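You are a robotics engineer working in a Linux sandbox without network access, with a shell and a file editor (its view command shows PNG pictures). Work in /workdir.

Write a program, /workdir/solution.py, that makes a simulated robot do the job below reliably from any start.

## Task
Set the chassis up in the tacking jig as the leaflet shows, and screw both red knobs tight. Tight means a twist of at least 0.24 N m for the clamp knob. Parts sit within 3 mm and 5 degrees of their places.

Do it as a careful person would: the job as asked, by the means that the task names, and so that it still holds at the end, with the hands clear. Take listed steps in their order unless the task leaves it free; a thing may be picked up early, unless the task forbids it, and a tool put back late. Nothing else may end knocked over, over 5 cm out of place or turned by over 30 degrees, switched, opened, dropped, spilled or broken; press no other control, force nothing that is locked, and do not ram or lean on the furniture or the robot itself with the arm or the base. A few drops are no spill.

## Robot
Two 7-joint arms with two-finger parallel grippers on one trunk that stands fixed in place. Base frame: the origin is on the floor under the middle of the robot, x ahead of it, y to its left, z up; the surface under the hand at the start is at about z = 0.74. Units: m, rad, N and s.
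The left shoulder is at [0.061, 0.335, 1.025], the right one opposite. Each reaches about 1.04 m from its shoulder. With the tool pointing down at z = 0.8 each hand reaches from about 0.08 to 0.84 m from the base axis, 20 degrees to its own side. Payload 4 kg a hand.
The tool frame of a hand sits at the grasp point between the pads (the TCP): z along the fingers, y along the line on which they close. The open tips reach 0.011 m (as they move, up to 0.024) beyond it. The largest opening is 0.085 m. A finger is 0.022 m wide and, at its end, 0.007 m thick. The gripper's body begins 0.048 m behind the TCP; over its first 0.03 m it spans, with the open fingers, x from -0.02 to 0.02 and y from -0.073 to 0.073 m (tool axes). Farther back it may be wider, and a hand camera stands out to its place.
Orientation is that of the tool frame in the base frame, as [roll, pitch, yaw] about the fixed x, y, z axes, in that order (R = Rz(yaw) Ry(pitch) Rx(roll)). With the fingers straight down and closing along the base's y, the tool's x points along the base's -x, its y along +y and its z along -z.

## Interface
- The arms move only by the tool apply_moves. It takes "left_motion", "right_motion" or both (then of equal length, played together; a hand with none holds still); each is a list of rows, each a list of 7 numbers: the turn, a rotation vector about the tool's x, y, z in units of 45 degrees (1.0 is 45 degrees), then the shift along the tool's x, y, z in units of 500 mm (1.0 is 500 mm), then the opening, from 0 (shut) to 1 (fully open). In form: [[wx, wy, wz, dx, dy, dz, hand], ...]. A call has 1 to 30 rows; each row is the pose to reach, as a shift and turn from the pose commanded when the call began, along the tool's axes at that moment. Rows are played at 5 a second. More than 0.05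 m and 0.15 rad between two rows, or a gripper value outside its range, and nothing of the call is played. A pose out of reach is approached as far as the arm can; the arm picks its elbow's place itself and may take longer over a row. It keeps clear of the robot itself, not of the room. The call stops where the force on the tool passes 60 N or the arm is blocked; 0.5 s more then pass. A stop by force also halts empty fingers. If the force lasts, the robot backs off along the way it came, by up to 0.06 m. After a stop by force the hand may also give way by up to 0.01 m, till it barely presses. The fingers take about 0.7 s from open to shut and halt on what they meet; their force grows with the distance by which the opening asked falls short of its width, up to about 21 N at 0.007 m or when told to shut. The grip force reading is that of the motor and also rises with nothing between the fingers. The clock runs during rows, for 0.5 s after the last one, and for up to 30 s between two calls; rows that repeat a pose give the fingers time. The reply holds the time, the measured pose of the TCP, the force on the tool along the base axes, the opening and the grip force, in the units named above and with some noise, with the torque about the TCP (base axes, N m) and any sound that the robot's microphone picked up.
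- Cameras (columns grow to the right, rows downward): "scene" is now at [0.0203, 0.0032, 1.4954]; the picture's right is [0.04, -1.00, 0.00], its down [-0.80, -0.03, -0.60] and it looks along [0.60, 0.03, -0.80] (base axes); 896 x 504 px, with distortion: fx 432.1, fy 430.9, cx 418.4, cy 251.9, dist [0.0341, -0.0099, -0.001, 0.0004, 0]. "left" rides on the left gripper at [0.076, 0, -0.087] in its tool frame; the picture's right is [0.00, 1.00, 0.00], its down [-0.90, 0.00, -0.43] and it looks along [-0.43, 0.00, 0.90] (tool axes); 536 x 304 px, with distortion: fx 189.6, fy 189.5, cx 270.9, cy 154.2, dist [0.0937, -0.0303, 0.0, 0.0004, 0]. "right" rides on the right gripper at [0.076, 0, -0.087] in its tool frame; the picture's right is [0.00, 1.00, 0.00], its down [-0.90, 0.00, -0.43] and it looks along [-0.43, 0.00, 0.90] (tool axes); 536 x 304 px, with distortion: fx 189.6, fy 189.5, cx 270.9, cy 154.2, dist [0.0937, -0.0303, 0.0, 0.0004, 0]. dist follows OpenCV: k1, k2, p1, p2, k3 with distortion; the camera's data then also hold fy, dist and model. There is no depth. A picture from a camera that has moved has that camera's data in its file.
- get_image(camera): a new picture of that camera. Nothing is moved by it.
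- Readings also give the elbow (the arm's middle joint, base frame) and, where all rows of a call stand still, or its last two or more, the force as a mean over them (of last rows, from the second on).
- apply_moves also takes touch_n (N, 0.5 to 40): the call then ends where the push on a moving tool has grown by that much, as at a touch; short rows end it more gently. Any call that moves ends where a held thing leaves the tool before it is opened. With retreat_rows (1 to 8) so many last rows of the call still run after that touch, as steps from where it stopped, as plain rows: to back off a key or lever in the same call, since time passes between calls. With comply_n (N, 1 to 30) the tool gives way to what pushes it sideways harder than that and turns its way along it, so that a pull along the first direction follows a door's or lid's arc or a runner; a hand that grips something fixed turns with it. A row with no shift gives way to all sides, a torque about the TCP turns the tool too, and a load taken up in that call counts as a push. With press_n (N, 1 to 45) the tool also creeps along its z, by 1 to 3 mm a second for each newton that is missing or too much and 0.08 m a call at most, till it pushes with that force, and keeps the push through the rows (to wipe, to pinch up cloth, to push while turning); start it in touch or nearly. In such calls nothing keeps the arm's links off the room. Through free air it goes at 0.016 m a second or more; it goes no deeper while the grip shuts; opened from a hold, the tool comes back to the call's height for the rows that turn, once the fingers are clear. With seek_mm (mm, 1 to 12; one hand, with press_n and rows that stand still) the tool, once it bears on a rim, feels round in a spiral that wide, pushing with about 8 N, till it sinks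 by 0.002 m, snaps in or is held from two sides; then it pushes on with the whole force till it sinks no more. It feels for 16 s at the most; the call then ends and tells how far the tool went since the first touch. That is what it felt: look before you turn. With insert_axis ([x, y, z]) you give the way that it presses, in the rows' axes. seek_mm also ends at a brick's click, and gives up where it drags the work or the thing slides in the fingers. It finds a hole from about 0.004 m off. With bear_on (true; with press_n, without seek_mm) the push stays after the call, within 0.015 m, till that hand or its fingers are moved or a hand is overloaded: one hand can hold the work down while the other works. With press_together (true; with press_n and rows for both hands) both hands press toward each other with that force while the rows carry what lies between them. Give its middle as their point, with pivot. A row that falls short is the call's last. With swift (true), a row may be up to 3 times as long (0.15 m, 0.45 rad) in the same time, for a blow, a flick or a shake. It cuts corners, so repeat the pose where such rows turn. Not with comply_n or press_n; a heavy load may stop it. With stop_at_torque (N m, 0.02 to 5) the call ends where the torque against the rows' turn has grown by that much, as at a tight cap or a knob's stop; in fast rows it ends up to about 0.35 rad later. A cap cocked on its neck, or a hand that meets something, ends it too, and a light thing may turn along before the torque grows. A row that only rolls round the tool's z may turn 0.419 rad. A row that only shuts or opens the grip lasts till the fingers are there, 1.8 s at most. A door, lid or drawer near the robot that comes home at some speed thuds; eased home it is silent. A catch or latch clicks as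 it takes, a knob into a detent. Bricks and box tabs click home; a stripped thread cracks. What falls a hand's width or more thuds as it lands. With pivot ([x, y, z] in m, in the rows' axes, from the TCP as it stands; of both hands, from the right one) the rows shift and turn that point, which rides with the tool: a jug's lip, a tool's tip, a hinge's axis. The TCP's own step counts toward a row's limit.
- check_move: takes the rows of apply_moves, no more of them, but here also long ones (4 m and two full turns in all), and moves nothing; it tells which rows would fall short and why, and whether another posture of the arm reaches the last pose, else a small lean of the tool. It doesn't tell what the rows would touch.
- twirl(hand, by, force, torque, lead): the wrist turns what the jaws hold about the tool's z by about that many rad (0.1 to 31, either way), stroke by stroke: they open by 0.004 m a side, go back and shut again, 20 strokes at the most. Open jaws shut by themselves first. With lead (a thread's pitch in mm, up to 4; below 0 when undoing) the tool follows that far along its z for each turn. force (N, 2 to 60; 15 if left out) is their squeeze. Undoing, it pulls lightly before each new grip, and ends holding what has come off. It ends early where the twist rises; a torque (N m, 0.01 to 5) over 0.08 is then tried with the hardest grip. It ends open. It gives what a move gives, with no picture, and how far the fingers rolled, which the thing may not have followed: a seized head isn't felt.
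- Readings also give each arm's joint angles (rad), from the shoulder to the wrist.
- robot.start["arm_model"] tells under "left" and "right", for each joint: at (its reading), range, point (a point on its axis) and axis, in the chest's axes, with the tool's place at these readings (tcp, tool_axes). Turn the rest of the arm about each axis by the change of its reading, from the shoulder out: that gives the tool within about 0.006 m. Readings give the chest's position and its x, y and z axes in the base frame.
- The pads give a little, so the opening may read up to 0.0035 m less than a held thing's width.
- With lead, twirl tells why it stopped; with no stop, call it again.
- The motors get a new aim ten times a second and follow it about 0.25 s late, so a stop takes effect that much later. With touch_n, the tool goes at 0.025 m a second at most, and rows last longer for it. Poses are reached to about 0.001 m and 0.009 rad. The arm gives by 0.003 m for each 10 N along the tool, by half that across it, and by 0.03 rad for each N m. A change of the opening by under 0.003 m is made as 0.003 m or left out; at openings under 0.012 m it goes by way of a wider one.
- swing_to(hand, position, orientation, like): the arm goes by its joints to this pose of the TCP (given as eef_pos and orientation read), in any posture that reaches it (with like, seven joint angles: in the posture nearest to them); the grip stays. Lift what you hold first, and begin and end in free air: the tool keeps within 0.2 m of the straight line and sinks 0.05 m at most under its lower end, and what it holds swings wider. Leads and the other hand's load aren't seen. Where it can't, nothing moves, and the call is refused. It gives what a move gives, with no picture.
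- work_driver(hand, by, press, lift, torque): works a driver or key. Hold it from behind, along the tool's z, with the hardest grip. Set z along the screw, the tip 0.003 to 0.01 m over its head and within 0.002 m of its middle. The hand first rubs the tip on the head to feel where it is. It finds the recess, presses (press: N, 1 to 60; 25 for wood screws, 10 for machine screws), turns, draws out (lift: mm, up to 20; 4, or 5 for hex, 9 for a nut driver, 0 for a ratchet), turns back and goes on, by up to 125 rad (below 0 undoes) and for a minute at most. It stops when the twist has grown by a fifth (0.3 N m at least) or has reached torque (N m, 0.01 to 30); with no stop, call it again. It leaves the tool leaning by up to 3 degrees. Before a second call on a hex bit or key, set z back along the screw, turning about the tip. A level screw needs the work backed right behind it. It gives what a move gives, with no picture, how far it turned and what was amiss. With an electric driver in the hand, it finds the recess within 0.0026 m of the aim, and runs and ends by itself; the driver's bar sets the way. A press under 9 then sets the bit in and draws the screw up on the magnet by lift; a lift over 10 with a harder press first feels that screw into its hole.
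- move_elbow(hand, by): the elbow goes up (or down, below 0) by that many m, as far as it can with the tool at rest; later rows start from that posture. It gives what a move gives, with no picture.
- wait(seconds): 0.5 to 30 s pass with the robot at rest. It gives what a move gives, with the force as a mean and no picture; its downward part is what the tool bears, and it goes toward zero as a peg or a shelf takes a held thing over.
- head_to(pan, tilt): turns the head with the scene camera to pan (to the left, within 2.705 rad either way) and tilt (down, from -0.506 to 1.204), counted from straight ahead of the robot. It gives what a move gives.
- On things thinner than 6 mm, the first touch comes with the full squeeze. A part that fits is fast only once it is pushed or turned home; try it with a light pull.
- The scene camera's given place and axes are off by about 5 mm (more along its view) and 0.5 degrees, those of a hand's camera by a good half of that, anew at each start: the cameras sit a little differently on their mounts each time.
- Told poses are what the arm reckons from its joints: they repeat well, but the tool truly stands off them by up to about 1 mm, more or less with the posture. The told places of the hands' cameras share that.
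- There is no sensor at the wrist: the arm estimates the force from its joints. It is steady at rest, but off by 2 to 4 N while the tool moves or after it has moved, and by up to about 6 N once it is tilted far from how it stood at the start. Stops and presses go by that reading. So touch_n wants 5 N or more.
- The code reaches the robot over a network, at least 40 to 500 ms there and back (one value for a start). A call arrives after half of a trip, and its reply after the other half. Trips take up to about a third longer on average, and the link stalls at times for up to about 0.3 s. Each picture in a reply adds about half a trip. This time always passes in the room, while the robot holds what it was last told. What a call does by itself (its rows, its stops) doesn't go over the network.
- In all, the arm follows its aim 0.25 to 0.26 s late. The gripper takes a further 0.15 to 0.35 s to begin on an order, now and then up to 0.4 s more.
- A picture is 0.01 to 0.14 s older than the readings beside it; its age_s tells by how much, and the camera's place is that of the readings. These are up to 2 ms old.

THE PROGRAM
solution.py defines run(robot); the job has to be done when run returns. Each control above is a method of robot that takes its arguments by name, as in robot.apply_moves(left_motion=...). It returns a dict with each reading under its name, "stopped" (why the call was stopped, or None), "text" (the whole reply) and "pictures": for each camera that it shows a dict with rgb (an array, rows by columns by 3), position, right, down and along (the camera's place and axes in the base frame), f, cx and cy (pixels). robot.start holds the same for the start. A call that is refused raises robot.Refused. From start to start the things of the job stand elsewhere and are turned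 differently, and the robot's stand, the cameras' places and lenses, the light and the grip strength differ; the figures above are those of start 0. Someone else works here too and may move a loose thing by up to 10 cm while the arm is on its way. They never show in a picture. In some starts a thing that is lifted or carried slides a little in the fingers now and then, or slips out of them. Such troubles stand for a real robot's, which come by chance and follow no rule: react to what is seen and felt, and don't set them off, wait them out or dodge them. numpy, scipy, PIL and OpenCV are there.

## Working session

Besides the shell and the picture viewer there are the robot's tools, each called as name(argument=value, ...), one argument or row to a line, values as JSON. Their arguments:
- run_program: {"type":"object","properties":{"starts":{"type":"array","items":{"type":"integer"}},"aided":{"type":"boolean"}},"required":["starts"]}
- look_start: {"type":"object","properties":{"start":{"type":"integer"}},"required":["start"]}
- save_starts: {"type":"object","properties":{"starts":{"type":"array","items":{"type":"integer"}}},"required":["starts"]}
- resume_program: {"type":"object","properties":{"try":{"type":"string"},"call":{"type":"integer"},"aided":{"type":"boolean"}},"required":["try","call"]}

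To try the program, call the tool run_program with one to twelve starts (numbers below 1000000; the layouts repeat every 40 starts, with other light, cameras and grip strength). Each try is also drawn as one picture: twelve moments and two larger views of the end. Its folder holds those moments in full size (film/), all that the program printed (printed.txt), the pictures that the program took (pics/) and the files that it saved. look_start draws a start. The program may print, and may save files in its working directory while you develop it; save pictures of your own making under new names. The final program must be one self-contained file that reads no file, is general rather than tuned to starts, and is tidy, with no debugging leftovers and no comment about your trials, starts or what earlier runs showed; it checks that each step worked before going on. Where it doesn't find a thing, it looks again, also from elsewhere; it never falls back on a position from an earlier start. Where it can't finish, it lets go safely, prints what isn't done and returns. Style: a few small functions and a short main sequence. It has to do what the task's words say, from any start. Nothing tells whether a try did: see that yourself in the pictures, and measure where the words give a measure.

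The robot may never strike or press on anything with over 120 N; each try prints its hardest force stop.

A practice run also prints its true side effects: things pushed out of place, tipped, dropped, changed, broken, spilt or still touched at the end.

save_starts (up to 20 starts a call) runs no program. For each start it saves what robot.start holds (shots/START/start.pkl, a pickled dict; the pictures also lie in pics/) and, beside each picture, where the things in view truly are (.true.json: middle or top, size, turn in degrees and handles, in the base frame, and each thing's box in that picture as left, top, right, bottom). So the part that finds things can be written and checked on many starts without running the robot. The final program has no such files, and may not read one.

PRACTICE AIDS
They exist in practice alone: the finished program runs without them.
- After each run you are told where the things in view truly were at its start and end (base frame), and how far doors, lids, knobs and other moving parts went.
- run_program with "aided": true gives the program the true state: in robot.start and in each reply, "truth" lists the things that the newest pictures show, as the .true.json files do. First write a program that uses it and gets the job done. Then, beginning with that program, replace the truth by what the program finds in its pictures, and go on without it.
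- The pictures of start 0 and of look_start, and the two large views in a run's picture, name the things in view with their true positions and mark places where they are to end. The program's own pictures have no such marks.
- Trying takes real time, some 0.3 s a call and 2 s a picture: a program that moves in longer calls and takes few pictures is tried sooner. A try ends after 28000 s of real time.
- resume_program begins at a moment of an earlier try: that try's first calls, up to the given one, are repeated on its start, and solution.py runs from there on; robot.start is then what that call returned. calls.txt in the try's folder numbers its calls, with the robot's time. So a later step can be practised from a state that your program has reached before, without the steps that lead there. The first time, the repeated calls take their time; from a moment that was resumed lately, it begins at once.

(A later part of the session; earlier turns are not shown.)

```bash
cd /workdir/dev; cat p0_head.py p1_shapes.py
```

```text
import collections
import contextlib
import functools

import cv2
import numpy as np
from scipy.ndimage import minimum_filter
from scipy.spatial import KDTree
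from scipy.spatial.transform import Rotation

X, Y, Z = np.eye(3)
DEG = np.pi / 180
MM = 0.001


class Trouble(Exception):
    """A step did not work out; the caller may look again, first for the part that it concerns, and repeat it."""

    def __init__(self, message, part=None):
        super().__init__(message)
        self.part = part


# ---------------------------------------------------------------- poses

def turn(vector):
    return cv2.Rodrigues(np.asarray(vector, float))[0]


def turn_of(R):
    return Rotation.from_matrix(R).as_rotvec()


def pose(at=(0, 0, 0), R=np.eye(3)):
    T = np.eye(4)
    T[:3, :3], T[:3, 3] = R, at
    return T


def flat(x, y, z, yaw=0.0):
    return pose((x, y, z), turn(yaw * Z))


def inverse(T):
    return pose(-T[:3, :3].T @ T[:3, 3], T[:3, :3].T)


def apply(T, points):
    return np.asarray(points) @ T[:3, :3].T + T[:3, 3]


def shifted(T, by):
    return pose(T[:3, 3] + by, T[:3, :3])


def turned(T, vector, about):
    return pose(about, turn(vector)) @ pose(-about) @ T


def halfway(A, B):
    return pose((A + B)[:3, 3] / 2, turn(turn_of(B[:3, :3] @ A[:3, :3].T) / 2) @ A[:3, :3])


def yaw_of(T):
    return np.arctan2(T[1, 0], T[0, 0])


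def tilt_of(T):
    return np.arccos(np.clip(T[2, 2], -1, 1))


def unit(v):
    return v / (np.linalg.norm(v, axis=-1, keepdims=True) + 1e-12)


def wrap(angle):
    return (angle + np.pi) % (2 * np.pi) - np.pi


def tool_axes(heading, lean=(0, 0, 0)):
    """Fingers down with the camera on the side of `heading`, then leaned by a level turn."""
    return turn(lean) @ turn(heading * Z) @ np.diag([1.0, -1.0, -1.0])


def heading_and_lean(R):
    axis = np.cross(-Z, R[:, 2])
    lean = unit(axis) * np.arctan2(np.linalg.norm(axis), -R[2, 2])
    return yaw_of(turn(-lean) @ R), lean


# ---------------------------------------------------------------- shapes, drawn in mm
# An edge is a row: point, tangent, outward direction, contrast (+1 lighter inside, -1 darker, 0 either).

def line(a, b, out, contrast=0, step=5):
    a, b = np.array(a) * MM, np.array(b) * MM
    n = int(max(np.linalg.norm(b - a) / (step * MM), 2))
    along = (np.arange(n)[:, None] + 0.5) / n
    return np.c_[a + (b - a) * along, np.tile([*unit(b - a), *out, contrast], (n, 1))]


def ring(x, y, z, radius, contrast=0, n=20):
    angle = np.arange(n)[:, None] * 2 * np.pi / n
    out = np.cos(angle) * X + np.sin(angle) * Y
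    return np.c_[([x, y, z] + radius * out) * MM, np.cross(Z, out), out, np.full(n, contrast)]


def frame(x, y, z, hx, hy, contrast=0, step=5):
    return np.vstack([line((x - hx, y + s * hy, z), (x + hx, y + s * hy, z), s * Y, contrast, step) for s in (-1, 1)] +
                     [line((x + s * hx, y - hy, z), (x + s * hx, y + hy, z), s * X, contrast, step) for s in (-1, 1)])


def carried(T, edges):
    R = T[:3, :3].T
    return np.c_[apply(T, edges[:, :3]), edges[:, 3:6] @ R, edges[:, 6:9] @ R, edges[:, 9]]


def box(hx, hy, z0, z1, x=0, y=0):
    return (x, y, (z0 + z1) / 2, hx, hy, abs(z1 - z0) / 2, False)


def rod(radius, z0, z1, x=0, y=0):
    return (x, y, (z0 + z1) / 2, radius, radius, (z1 - z0) / 2, True)


class Shape:
    """Boxes and upright rods, with the edges by which a camera knows them."""

    def __init__(self, solids, marks=(), face=(), outlined=False, spacing=4):
        self.solids = [(np.array(s[:3]) * MM, np.array(s[3:6]) * MM, s[6]) for s in solids]
        self.marks, self.face = (np.vstack([np.zeros((0, 10)), *edges]) for edges in (marks, face))
        self.outlined = outlined
        self.skins = [self.skin(*solid, spacing * MM) for solid in self.solids]
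        self.cloud = np.vstack(self.skins)
        self.height = self.cloud[:, 2].max()
        self.middle = Z * self.height / 2
        self.radius = np.linalg.norm(self.cloud[:, :2], axis=1).max()

    @staticmethod
    def skin(middle, half, is_rod, spacing):
        axes = [np.linspace(-1, 1, int(np.ceil(2 * h / spacing)) + 1) for h in half]
        grid = np.stack(np.meshgrid(*axes), -1).reshape(-1, 3)
        grid = grid[abs(grid).max(1) == 1]
        if is_rod:
            grid[:, :2] = unit(grid[:, :2]) * abs(grid[:, :2]).max(1, keepdims=True)
        return middle + grid * half

    def blocks(self, points, eye, margin=-0.15 * MM):
        """Which of the sight lines from the points to the eye pass through the shape."""
        way = eye - points
        way[abs(way) < 1e-9] = 1e-9
        hit = np.zeros(len(points), bool)
        for middle, half, is_rod in self.solids:
            p, half = points - middle, half + margin
            t = np.sort([(-half - p) / way, (half - p) / way], axis=0)
            enter, leave = np.maximum(t[0].max(1), 0), np.minimum(t[1].min(1), 1)
            if is_rod:
                a, b = (way[:, :2] ** 2).sum(1), (way[:, :2] * p[:, :2]).sum(1)
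                root = np.sqrt(np.maximum(b * b - a * ((p[:, :2] ** 2).sum(1) - half[0] ** 2), 0))
                enter, leave = np.maximum(enter, (-b - root) / a), np.minimum(leave, (root - b) / a)
            hit |= enter < leave
        return hit

    def outline(self, eye):
        """The edges along which the shape stands against its background."""
        edges = []
        for middle, half, is_rod in self.solids:
            (x, y, z), (hx, hy, hz) = middle / MM, half / MM
            if is_rod:
                edges += [ring(x, y, z + s * hz, hx, n=int(8 + 1.6 * hx)) for s in (-1, 1)]
                to_eye = (eye - middle) * (1, 1, 0)
                angle = np.arccos(min(half[0] / np.linalg.norm(to_eye), 1))
                for out in (turn(s * angle * Z) @ unit(to_eye) for s in (-1, 1)):
                    edges.append(line((x, y, z - hz) + hx * out, (x, y, z + hz) + hx * out, out, step=2))
            else:
                edges += [frame(x, y, z + s * hz, hx, hy, step=3) for s in (-1, 1)]
                edges += [line((x + s * hx, y + t * hy, z - hz), (x + s * hx, y + t * hy, z + hz), X, step=3)
                          for s in (-1, 1) for t in (-1, 1)]
        edges = np.vstack(edges)
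        across = unit(np.cross(edges[:, 3:6], edges[:, :3] - eye))
        behind = edges[:, :3] + 0.1 * unit(edges[:, :3] - eye)
        left, right = (self.blocks(behind + s * 0.8 * MM * across, eye, 0) for s in (1, -1))
        edges[:, 6:9] = np.where(left[:, None], -across, across)
        return edges[left != right]

    def edges(self, eye):
        edges, sight = self.marks, unit(eye - self.middle)
        if self.outlined:
            grazing = self.solids[0][2] and abs(sight[2]) < 0.35
            edges = self.outline(eye) if grazing else np.vstack([self.outline(eye), edges])
        elif abs(sight[1]) > 0.45:
            edges = np.vstack([edges, carried(pose(np.sign(sight[1]) * MM * Y, turn(90 * DEG * X)), self.face)])
        return edges[~self.blocks(edges[:, :3], eye)]


def tip_length(gap):
    """How far the finger tips reach beyond the TCP at this opening."""
    return np.sqrt(0.057 ** 2 - (gap / 2 - 0.0055) ** 2) - 0.0323


@functools.cache
def gripper(gap_mm):
    """The pads and the rest of a hand, in the tool frame."""
    tip, inner = tip_length(gap_mm * MM) / MM, gap_mm / 2
    pads, rest = [], [box(20, 42, -100, -48), rod(40, -330, -100), box(10, 18, -118, -82, x=-45),
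                      box(18, 15, -116, -83, x=82), box(25, 46, -165, -140, x=58)]
    for s in (-1, 1):
        pads += [box(11, 3.5, tip - 38, tip, y=s * (inner + 3.5)), box(8, 3, tip - 38, tip - 7, y=s * (inner + 9.5))]
        rest.append(box(14, 9, tip - 44, tip - 38, y=s * (inner + 10)))
        for k in range(5):
            near, far = max(inner + 1 - k * inner / 4, 1), min(inner + 39 + 10 * k, 64 + 0.14 * gap_mm)
            rest.append(box(14 + min(4 * k, 6), (far - near) / 2, tip - 56 - 12 * k, tip - 44 - 12 * k, y=s * (far + near) / 2))
    return Shape(pads, spacing=5), Shape(rest, spacing=7.5)


def plate(tabs, body, notch, cut_outs, holes=()):
    """A sheet that stands on its long edge; the cut-outs in its face are chains of corners on its right half."""
    top = [line((s * notch, y, 38), (s * tabs, y, 38), y * Y, step=4) for s in (-1, 1) for y in (-1, 1)]
    ends = [line((x, -0.6, 38), (x, 0.6, 38), np.sign(x) * X) for x in (-tabs, tabs)]
    face = [ring(x, 20, 0, 7, n=12) for x in holes]
    for chain in [[(tabs, 38), (tabs, 19), (body, 19), (body, 0)], *cut_outs]:
        for (x0, z0), (x1, z1) in zip(chain, chain[1:]):
            face += [line((s * x0, z0, 0), (s * x1, z1, 0), unit(np.array([s * (z0 - z1), x1 - x0, 0])), step=3.5) for s in (-1, 1)]
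    return Shape([box(tabs, 1, 19, 38), box(body, 1, 0, 19)], top + ends, face)


def channel_marks():
    marks = [ring(s * 48, s * 24, 2, 4.5) for s in (-1, 1)]
    marks += [line((s * 80, -46, 2), (s * 80, 46, 2), s * X) for s in (-1, 1)]
    for y, out in ((-50, -Y), (-48, Y), (48, -Y), (50, Y)):
        marks += [line((x - 20, y, 40), (x + 20, y, 40), out) for x in (-48, 0, 48)]
    slots = [line((x + s * 1.25, y, 22), (x + s * 1.25, y, 36), -s * X, step=2.5)
             for x in (-72, -24, 24, 72) for y in (-50, -48, 48, 50) for s in (-1, 1)]
    return marks + slots


ROUND, PLATES = ('pin', 'boss', 'post', 'washer', 'knob'), ('wall', 'divider', 'spine')
SHAPES = {
    'jig': Shape([box(155, 75, -20, -4), box(63, 75, -4, 0)] + [box(37, 75, -4, 0, x=s * 118) for s in (-1, 1)] +
                 [box(82, 9.5, -4, 0, y=s * 65.5) for s in (-1, 1)] + [rod(4, 0, 80, x=s * 104) for s in (-1, 1)] +
                 [rod(7.5, 0, 5, s * 141, t * 61) for s in (-1, 1) for t in (-1, 1)],
                 [frame(0, 0, 0, 154.7, 74.7, step=8)] +
                 [ring(s * x, s * y, 0, 5.5, -1, 16) for s in (-1, 1) for x, y in ((134, 0), (48, 24))], spacing=5),
    'rack': Shape([box(84, 92, 0, 18)], [frame(0, 0, 18, 84, 92, 1, 8)]),
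    'block': Shape([box(105, 55, 0, 18)] + [box(5, 20, 18, 26, x, -25) for x in (26, 78)],
                   [frame(0, 0, 18, 105, 55, 1, 8)] + [ring(x, 28, 18, 5.5, -1, 12) for x in (-78, -26, 26, 78)]),
    'leaflet': Shape([box(212, 96, 0, 6, y=95)] + [box(212, 6, 20 * k, 20 * k + 24, y=6 + 11.5 * k) for k in range(13)],
                     [line((-210, 0, 4), (210, 0, 4), -Y, step=12)] +
                     [line((s * 210, 0, 4), (s * 210, 190, 4), s * X) for s in (-1, 1)], spacing=500),
    'bin': Shape([box(68, 102, 0, 90)], [line((s * 63, -40, 85), (s * 63, 95, 85), s * X) for s in (-1, 1)] +
                 [line((-63, 95, 85), (63, 95, 85), Y, step=3)], spacing=500),
    'channel': Shape([box(80, 50, 0, 2)] + [box(80, 1, 0, 40, y=y) for y in (-49, 49)], channel_marks()),
    'wall': plate(54, 47.5, 3, [[(47, 0), (0, 0)], [(1.3, 19), (1.3, 38)]] +
                  [[(x + 1.5 * s, 20 - 9 * s), (x + 1.5 * s, 20 + 9 * s)] for x in (14, 22, 30, 38) for s in (-1, 1)]),
    'divider': plate(54, 47.5, 3, [[(47, 0), (36, 0), (36, 9), (32, 13), (16, 13), (12, 9), (12, 0), (0, 0)], [(1.3, 19), (1.3, 38)]]),
    'spine': plate(78, 70.5, 0, [[(70, 0), (25.3, 0), (25.3, 19)], [(22.7, 19), (22.7, 0), (0, 0)]], holes=(-48, 0, 48)),
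    'bar': Shape([box(55, 8, 0, 12)], [frame(0, 0, z, 55, 8, step=3) for z in (0, 12)], outlined=True),
    'strap': Shape([box(41, 12.5, 0, 10)], [frame(0, 0, z, 41, 12.5, step=4) for z in (0, 10)] +
                   [ring(x, 0, z, 5, -1) for x in (-1, 29) for z in (0, 10)], outlined=True),
    'pin': Shape([rod(5, 0, 12), rod(8, 12, 20), rod(4, 20, 40), rod(2.6, 40, 44)], [ring(0, 0, 20, 8)], outlined=True),
    'boss': Shape([rod(8, 0, 16)], [ring(0, 0, z, r, c) for z in (0, 16) for r, c in ((8, 0), (4.4, -1))], outlined=True),
    'post': Shape([rod(5, 0, 12), rod(9, 12, 60), rod(3.7, 60, 68)], outlined=True),
    'washer': Shape([rod(11.5, 0, 4)], [ring(0, 0, 4, 11.3), ring(0, 0, 4, 4.7)], outlined=True),
    'knob': Shape([rod(8.5, 0, 8), rod(16, 8, 20)], [ring(0, 0, 20, 16), ring(0, 0, 20, 4, -1)], outlined=True),
}
```

```bash
cd /workdir/dev; cat p2_vision.py p3_arm.py
```

```text
# ---------------------------------------------------------------- pictures

def sample(image, uv):
    uv = uv.astype(np.float32)
    flat_uv = uv.reshape(-1, uv.shape[-2], 2)
    values = cv2.remap(image, flat_uv, None, cv2.INTER_LINEAR, borderMode=cv2.BORDER_CONSTANT)
    return values.reshape(uv.shape[:-1] + image.shape[2:])


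def ramp(value, low, high):
    return np.clip((value - low) / (high - low), 0, 1).astype(np.float32)


class View:
    """One picture with its camera. `mount` is the camera's shift and turn from its told place."""

    def __init__(self, picture, mount=np.zeros(6), tool=None, gap=0.085):
        u, _, vt = np.linalg.svd(np.array([picture['right'], picture['down'], picture['along']]).T)
        self.told, self.mount, self.tool, self.gap = pose(picture['position'], u @ vt), mount, tool, gap
        self.focal = np.array([picture['f'], picture.get('fy', picture['f'])])
        self.centre = np.array([picture['cx'], picture['cy']])
        self.dist = np.array(picture.get('dist', np.zeros(5)), float)
        self.rgb = picture['rgb'].astype(np.float32)
        self.size = np.array(self.rgb.shape[1::-1])

    @property
    def camera(self):
        return self.told @ pose(self.mount[:3], turn(self.mount[3:]))

    @property
    def eye(self):
        return self.camera[:3, 3]

    def project(self, points):
        q = apply(inverse(self.camera), points)
        x, y = np.moveaxis(q[..., :2] / np.maximum(q[..., 2:], 1e-3), -1, 0)
        r = np.minimum(x * x + y * y, 3.0)
        k1, k2, p1, p2, k3 = self.dist
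        gain = 1 + r * (k1 + r * (k2 + r * k3))
        uv = [x * gain + 2 * p1 * x * y + p2 * (r + 2 * x * x), y * gain + p1 * (r + 2 * y * y) + 2 * p2 * x * y]
        return np.stack(uv, -1) * self.focal + self.centre

    def rays(self, uv):
        lens = np.c_[np.diag([*self.focal, 0])[:, :2], [*self.centre, 1]]
        xy = cv2.undistortPoints(np.reshape(uv, (-1, 1, 2)).astype(float), lens, self.dist).reshape(-1, 2)
        return np.c_[xy, np.ones(len(xy))] @ self.camera[:3, :3].T

    def on_level(self, uv, z):
        rays = self.rays(uv)
        return self.eye + rays * ((z - self.eye[2]) / np.minimum(rays[:, 2:], -1e-3))

    def behind_hand(self, points, margin):
        if self.tool is None:
            return np.zeros(len(points), bool)
        pads, rest = gripper(round(self.gap / MM))
        points, eye = apply(inverse(self.tool), points), apply(inverse(self.tool), self.eye)
        eye = eye + 0.03 * unit(points - eye)
        return pads.blocks(points, eye, margin) | rest.blocks(points, eye, margin)

    def clear(self):
        """1 where the picture is not covered by the camera's own hand, else 0."""
        uv = np.stack(np.meshgrid(*(np.arange(1.5, n, 4) for n in self.size)), -1)
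        covered = self.behind_hand(self.eye + self.rays(uv), 2 * MM).reshape(uv.shape[:2])
        return cv2.erode(cv2.resize(1 - covered.astype(np.float32), self.size), np.ones((5, 5))).round()

    def shows(self, points):
        return sample(self.clear, self.project(np.reshape(points, (-1, 3)))) > 0.99

    def logs(self):
        """Log colours, counted from the grey of the bench."""
        logs = np.log(self.rgb + 8)
        pixels = logs[::4, ::4][self.clear[::4, ::4] > 0]
        pixels = pixels[np.ptp(pixels, axis=1) <= max(np.percentile(np.ptp(pixels, axis=1), 20), 0.2)]
        return logs - np.median(pixels[pixels.mean(1) <= np.percentile(pixels.mean(1), 70)], axis=0)

    def directions(self):
        """Edge directions as doubled angles, of length 1 where the edge is distinct."""
        gy, gx = np.gradient(cv2.GaussianBlur(np.log(self.rgb + 25), (0, 0), 0.5), axis=(0, 1))
        doubled = np.dstack([(gx * gx - gy * gy).mean(2), 2 * (gx * gy).mean(2)])
        return doubled / ((gx * gx + gy * gy).mean(2, keepdims=True) + 0.035 ** 2)

    def colours(self):
        """How much each pixel looks like each material, from 0 to 1."""
        light, warm, yellow = self.logs.mean(2), self.logs[..., 0] - self.logs[..., 1], self.logs[..., 1] - self.logs[..., 2]
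        around = cv2.medianBlur(np.clip(128 + 60 * light, 0, 255).astype(np.uint8), 5) / np.float32(60)
        speckle = cv2.GaussianBlur(abs(light + 128 / 60 - around), (0, 0), 2)
        grey = ramp(-abs(warm + yellow), -0.4, -0.2) * ramp(light, -1.0, -0.6)
        return {'blue': ramp(-warm - yellow, 0.25, 0.5),
                'red': ramp(warm - 1.5 * abs(yellow), 0.12, 0.3),
                'copper': ramp(warm - 0.35 * yellow, 0.06, 0.2) * ramp(yellow, 0.15, 0.27),
                'brass': ramp(yellow - warm, 0.28, 0.42),
                'black': ramp(-light, 0.5, 0.9) * ramp(-abs(warm + yellow), -0.7, -0.4),
                'steel': ramp(speckle, 0.01, 0.05) * grey, 'grey': grey}


# ---------------------------------------------------------------- fitting edges

def find_edges(view, edges, reach):
    """Looks across each edge for the nearest strong step; gives normals, the steps' offsets and weights."""
    uv = view.project(edges[:, :3])
    along = unit(view.project(edges[:, :3] + 1e-4 * edges[:, 3:6]) - uv)
    normal = along[:, ::-1] * (1, -1)
    outward = view.project(edges[:, :3] + 1e-4 * edges[:, 6:9]) - uv
    normal[(outward * normal).sum(1) < 0] *= -1
    s = np.arange(-reach - 1, reach + 1.01, 0.5)
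    spots = uv[:, None] + s[:, None] * normal[:, None]
    profile = sum(sample(view.rgb, spots + k * along[:, None]) for k in (-0.8, 0, 0.8)) / 3
    drop = profile[:, :-2] - profile[:, 2:]
    step = np.where(edges[:, 9:] == 0, np.sqrt((drop ** 2).mean(2)), drop.mean(2) * edges[:, 9:])
    before, here, after = step[:, :-2], step[:, 1:-1], step[:, 2:]
    merit = np.sqrt(np.maximum(here, 0)) * (here >= before) * (here > after) * np.exp(-0.5 * (s[2:-2] / reach) ** 2)
    best = np.arange(len(uv)), merit.argmax(1)
    bend = np.minimum(before[best] - 2 * here[best] + after[best], -1e-6)
    offset = s[2:-2][best[1]] + np.clip(0.25 * (before[best] - after[best]) / bend, -0.5, 0.5)
    weight = np.clip((here[best] - 2.5) / 8, 0, 1) * (merit[best] > 0)
    return normal, (uv * normal).sum(1) + offset, weight


def fit(views, edges_of, points_of, start, spread, reaches):
    """Bends parameters until modelled edges lie on the pictures' edges.

    edges_of(x, view) gives the visible edges, points_of(x, view, points) carries them to the base frame.
    Returns the parameters and the share of edges that were found in their place.
    """
    x, share = np.array(start, float), 0.0
    for reach in reaches:
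        rows = []
        for view in views:
            edges = edges_of(x, view)
            if len(edges) < 4:
                continue
            normal, target, weight = find_edges(view, carried(points_of(x, view), edges), reach)
            miss = [(view.project(apply(points_of(x + dx, view), edges[:, :3])) * normal).sum(1) - target
                    for dx in (*np.diag(spread) * 1e-3, 0)]
            swell = 0.4 * (edges[:, 9] >= 0)  # blur makes an outline look a little too wide or too narrow
            rows.append(np.c_[(np.array(miss[:-1]) - miss[-1]).T * 1e3, swell, miss[-1], weight])
        if not rows:
            return x, 0.0
        rows = np.vstack(rows)
        J, miss, weight, step = rows[:, :-2], rows[:, -2], rows[:, -1], np.zeros(len(x) + 1)
        for scale in np.geomspace(0.6 * reach, max(0.15 * reach, 0.45), 6):
            w = weight / (1 + ((miss + J @ step) / scale) ** 2) ** 2 / 0.5 ** 2
            step = -np.linalg.solve(J.T @ (J * w[:, None]) + np.eye(len(step)), J.T @ (w * miss) + [*(x - start) / spread, 0])
        x = x + step[:-1] * spread
        share = np.mean((weight > 0.1) & (abs(miss + J @ step) < 0.8))
    return x, share


def visible_edges(kind, T, view, others=()):
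    """The edges of a thing at T, in its own frame, that neither the hand nor other things hide."""
    edges = SHAPES[kind].edges(apply(inverse(T), view.eye))
    points = apply(T, edges[:, :3])
    uv = view.project(points)
    seen = ((uv > 6) & (uv < view.size - 6)).all(1) & ~view.behind_hand(points, 1.5 * MM)
    for other in others:
        back = inverse(other.T)
        seen &= ~SHAPES[other.kind].blocks(apply(back, points), apply(back, view.eye))
    return edges[seen]


def fit_pose(kind, T, views, spread, reaches=(5, 3, 2, 2), others=(), axes=np.eye(3)):
    """Refines T by a shift and a turn in `axes`; spread gives their likely sizes in mm and degrees."""
    middle = apply(T, SHAPES[kind].middle)

    def placed(x, view=None):
        return shifted(turned(T, axes @ x[3:], middle), axes @ x[:3])

    spread = np.maximum(spread, 1e-3) * np.repeat([MM, DEG], 3)
    x, share = fit(views, lambda x, view: visible_edges(kind, placed(x), view, others), placed, np.zeros(6), spread, reaches)
    return placed(x), share


# ---------------------------------------------------------------- searching the bench

CELL = 3 * MM
BENCH = np.stack(np.meshgrid(np.arange(0.2, 1.2, CELL), np.arange(-0.75, 0.7, CELL), indexing='ij'), -1)


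def level(z):
    return np.dstack([BENCH, np.full(BENCH.shape[:2], z)])


def edge_map(views, z):
    """Edge directions on the level z (as doubled angles), averaged over the views."""
    total, count = 0, 0.3
    for view in views:
        uv = view.project(level(z))
        gray = cv2.GaussianBlur(np.log(sample(view.rgb, uv).mean(2) + 15), (0, 0), 0.7)
        valid = cv2.erode(sample(view.clear, uv), np.ones((5, 5))) > 0.99
        weight = valid * np.minimum(view.focal[0] * CELL / np.linalg.norm(level(z) - view.eye, axis=2) / 1.5, 1) ** 2
        gx, gy = np.gradient(gray)
        total = total + weight * (gx + 1j * gy) ** 2 / (gx * gx + gy * gy + 0.025 ** 2)
        count = count + weight
    return cv2.GaussianBlur(np.dstack([total.real / count, total.imag / count]).astype(np.float32), (0, 0), 0.8)


def search_bench(edges, views, z, yaws, allowed=1):
    """The best allowed place on the bench for level edges whose frame lies at height z, with its score."""
    edges = edges[abs(edges[:, 5]) < 0.5]
    heights = edges[:, 2].round(4)
    maps = {h: edge_map(views, z + h) for h in np.unique(heights)}
    half = int(np.linalg.norm(edges[:, :2], axis=1).max() / CELL) + 2
    best = (-1, None)
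    for yaw in yaws:
        turned, score = carried(flat(0, 0, 0, yaw * DEG), edges), 0
        for h, directions in maps.items():
            chosen = turned[heights == h]
            doubled = (chosen[:, 6] + 1j * chosen[:, 7]) ** 2
            kernel = np.zeros((2 * half + 1, 2 * half + 1, 2), np.float32)
            np.add.at(kernel, tuple((chosen[:, :2] / CELL + half).round().astype(int).T), np.c_[doubled.real, doubled.imag])
            score = score + sum(cv2.filter2D(directions[..., k], -1, kernel[..., k], borderType=cv2.BORDER_CONSTANT) for k in (0, 1))
        score = score * allowed / len(edges)
        cell = np.unravel_index(score.argmax(), score.shape)
        best = max(best, (score[cell], flat(*BENCH[cell], z, yaw * DEG)), key=lambda found: found[0])
    return best



# ---------------------------------------------------------------- arms

UPPER_ARM, FOREARM, WRIST_TO_TCP, REACH = 0.4208, 0.3143, 0.3095, 0.728
WIDE, CAMERA_PLACE = 0.085, (0.0764, 0, -0.0866)
EASY_POSTURE = [-1.05, 0.57, -0.63, 1.52, 0.35, 1.17, 0.35]


class Arm:
    """One arm: where it is, what it can reach, and its plain moves."""

    def __init__(self, robot, side):
        self.robot, self.side, self.sign = robot, side, 1 if side == 'left' else -1
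        self.shoulder = np.add(robot.start['chest position'], robot.start['arm_model'][side]['point'][1])
        self.home, self.parked = pose((0.44, self.sign * 0.62, 0.95), tool_axes(0)), False
        self.mount, self.bias = np.zeros(6), np.zeros(3)
        self.load, self.hold = None, None
        self.read(robot.start)
        self.aim, self.opening = self.T.copy(), min(self.gap, WIDE)
        self.tool_from_camera = inverse(pose(CAMERA_PLACE, self.T[:3, :3].T @ View(robot.start['pictures'][side]).told[:3, :3]))

    def read(self, reply):
        def get(name):
            return np.array(reply[f'{self.side}_{name}'], float)
        self.T = pose(get('eef_pos') + self.bias, Rotation.from_euler('xyz', get('orientation')).as_matrix())
        self.gap, self.joints = float(get('finger_gap')), get('joint angles')
        self.force, self.reply = get('ft_force'), reply  #DBG

    def wrist(self, T):
        return T[..., :3, 3] - WRIST_TO_TCP * T[..., :3, 2] - self.shoulder

    def elbow(self, T):
        wrist = self.wrist(T)
        reach = np.linalg.norm(wrist, axis=-1, keepdims=True)
        along = np.minimum((reach ** 2 + UPPER_ARM ** 2 - FOREARM ** 2) / (2 * reach), UPPER_ARM)
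        return along * wrist / reach + np.sqrt(UPPER_ARM ** 2 - along ** 2) * unit(Z - wrist * wrist[..., 2:] / reach ** 2)

    def posture(self, T):
        """Shoulder-to-wrist distance, wrist bend and hand roll at tool poses, with the elbow up."""
        wrist = self.wrist(T)
        x, y, z = np.einsum('...i,...ij->j...', unit(wrist - self.elbow(T)), T[..., :3, :3])
        return np.linalg.norm(wrist, axis=-1), np.arccos(np.clip(z, -1, 1)), np.arctan2(y, x)

    def elbow_lead(self, T):
        """How far the elbow is out from over the shoulder, where the arm may turn into its mirrored posture."""
        return (self.elbow(T) * unit(self.wrist(T) * (1, 1, 0))).sum(-1)

    def reaches(self, T, slack=0.0):
        reach, bend, roll = self.posture(T)
        return ((0.27 < reach) & (reach < REACH + 1e-4) & (18 * DEG - slack < bend) & (bend < 112 * DEG + slack / 2) &
                (abs(roll) < 142 * DEG + 2 * slack))

    def drawn_in(self, T):
        """T, moved level toward the shoulder if it lies beyond reach."""
        wrist = self.wrist(T)
        excess = np.linalg.norm(wrist[:2]) - np.sqrt(REACH ** 2 - wrist[2] ** 2)
        return shifted(T, -max(excess, 0) * unit(wrist * (1, 1, 0)))

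    def between(self, A, B, step=0.04):
        """Rows from A to B that turn the hand the way round that its last joint allows."""
        (h0, l0), (h1, l1) = heading_and_lean(A[:3, :3]), heading_and_lean(B[:3, :3])
        rolled = -self.sign * self.joints[6] if A is self.aim else 0
        roll = rolled + wrap(self.posture(A)[2] - rolled)
        free = self.posture(B)[2] - roll
        spin = free + wrap(h1 - h0 - free)
        n = int(max(np.linalg.norm(B[:3, 3] - A[:3, 3]) / step, np.hypot(spin, np.linalg.norm(l1 - l0)) / 0.125)) + 1
        return [self.drawn_in(pose(A[:3, 3] + (B[:3, 3] - A[:3, 3]) * t, tool_axes(h0 + spin * t, l0 + (l1 - l0) * t)))
                for t in np.arange(1, n + 1) / n]

    def call(self, control, aim=None, **arguments):
        """Calls a control that is to end at the aim, if it has one; tells why the robot stopped it, if it did."""
        try:
            reply = getattr(self.robot, control)(**arguments)
        except self.robot.Refused as refusal:
            raise Trouble(f'the robot refused a move: {refusal}') from None
        self.read(reply)
        arrived = aim is not None and not reply['stopped'] and abs(self.T - aim)[:3, 3].max() < 4 * MM
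        self.aim = aim.copy() if arrived else self.T
        return reply['stopped']

    def play(self, path, **options):
        """Plays tool poses as rows; tells why the robot stopped them, if it did."""
        for poses in np.array_split(path, -(-len(path) // 24)):
            steps = inverse(self.aim) @ poses
            rows = np.c_[turn_of(steps[:, :3, :3]) / (45 * DEG), steps[:, :3, 3] / 0.5, np.full(len(steps), self.opening / WIDE)]
            aim = None if 'press_n' in options else poses[-1]
            stopped = self.call('apply_moves', aim, **{f'{self.side}_motion': rows.tolist()}, **options)
            if self.load and self.gap < MM:
                part, self.load = self.load, None
                part.T = self.T @ self.hold
                raise Trouble(f'the {part.kind} slipped out of the fingers', part)
            if stopped or self.aim is self.T:
                return stopped

    def move(self, T, step=0.04, **options):
        return self.play(self.between(self.aim, T, step), **options)

    def grip(self, opening):
        self.opening = min(opening, WIDE)
        self.play([self.aim])

    def swing_home(self):
        self.call('swing_to', hand=self.side, position=self.home[:3, 3].tolist(), orientation=[np.pi, 0, 0],
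                  like=EASY_POSTURE)

    def look(self):
        """A view from the hand; the readings are from then on counted as the camera's told place has them."""
        view = View(self.robot.get_image(camera=self.side)['pictures'][self.side], self.mount, gap=self.gap)
        view.tool = view.told @ self.tool_from_camera
        change = 0.7 * (view.tool - self.T)[:3, 3]
        self.bias, self.aim, self.T = self.bias + change, shifted(self.aim, change), view.tool
        return view
```

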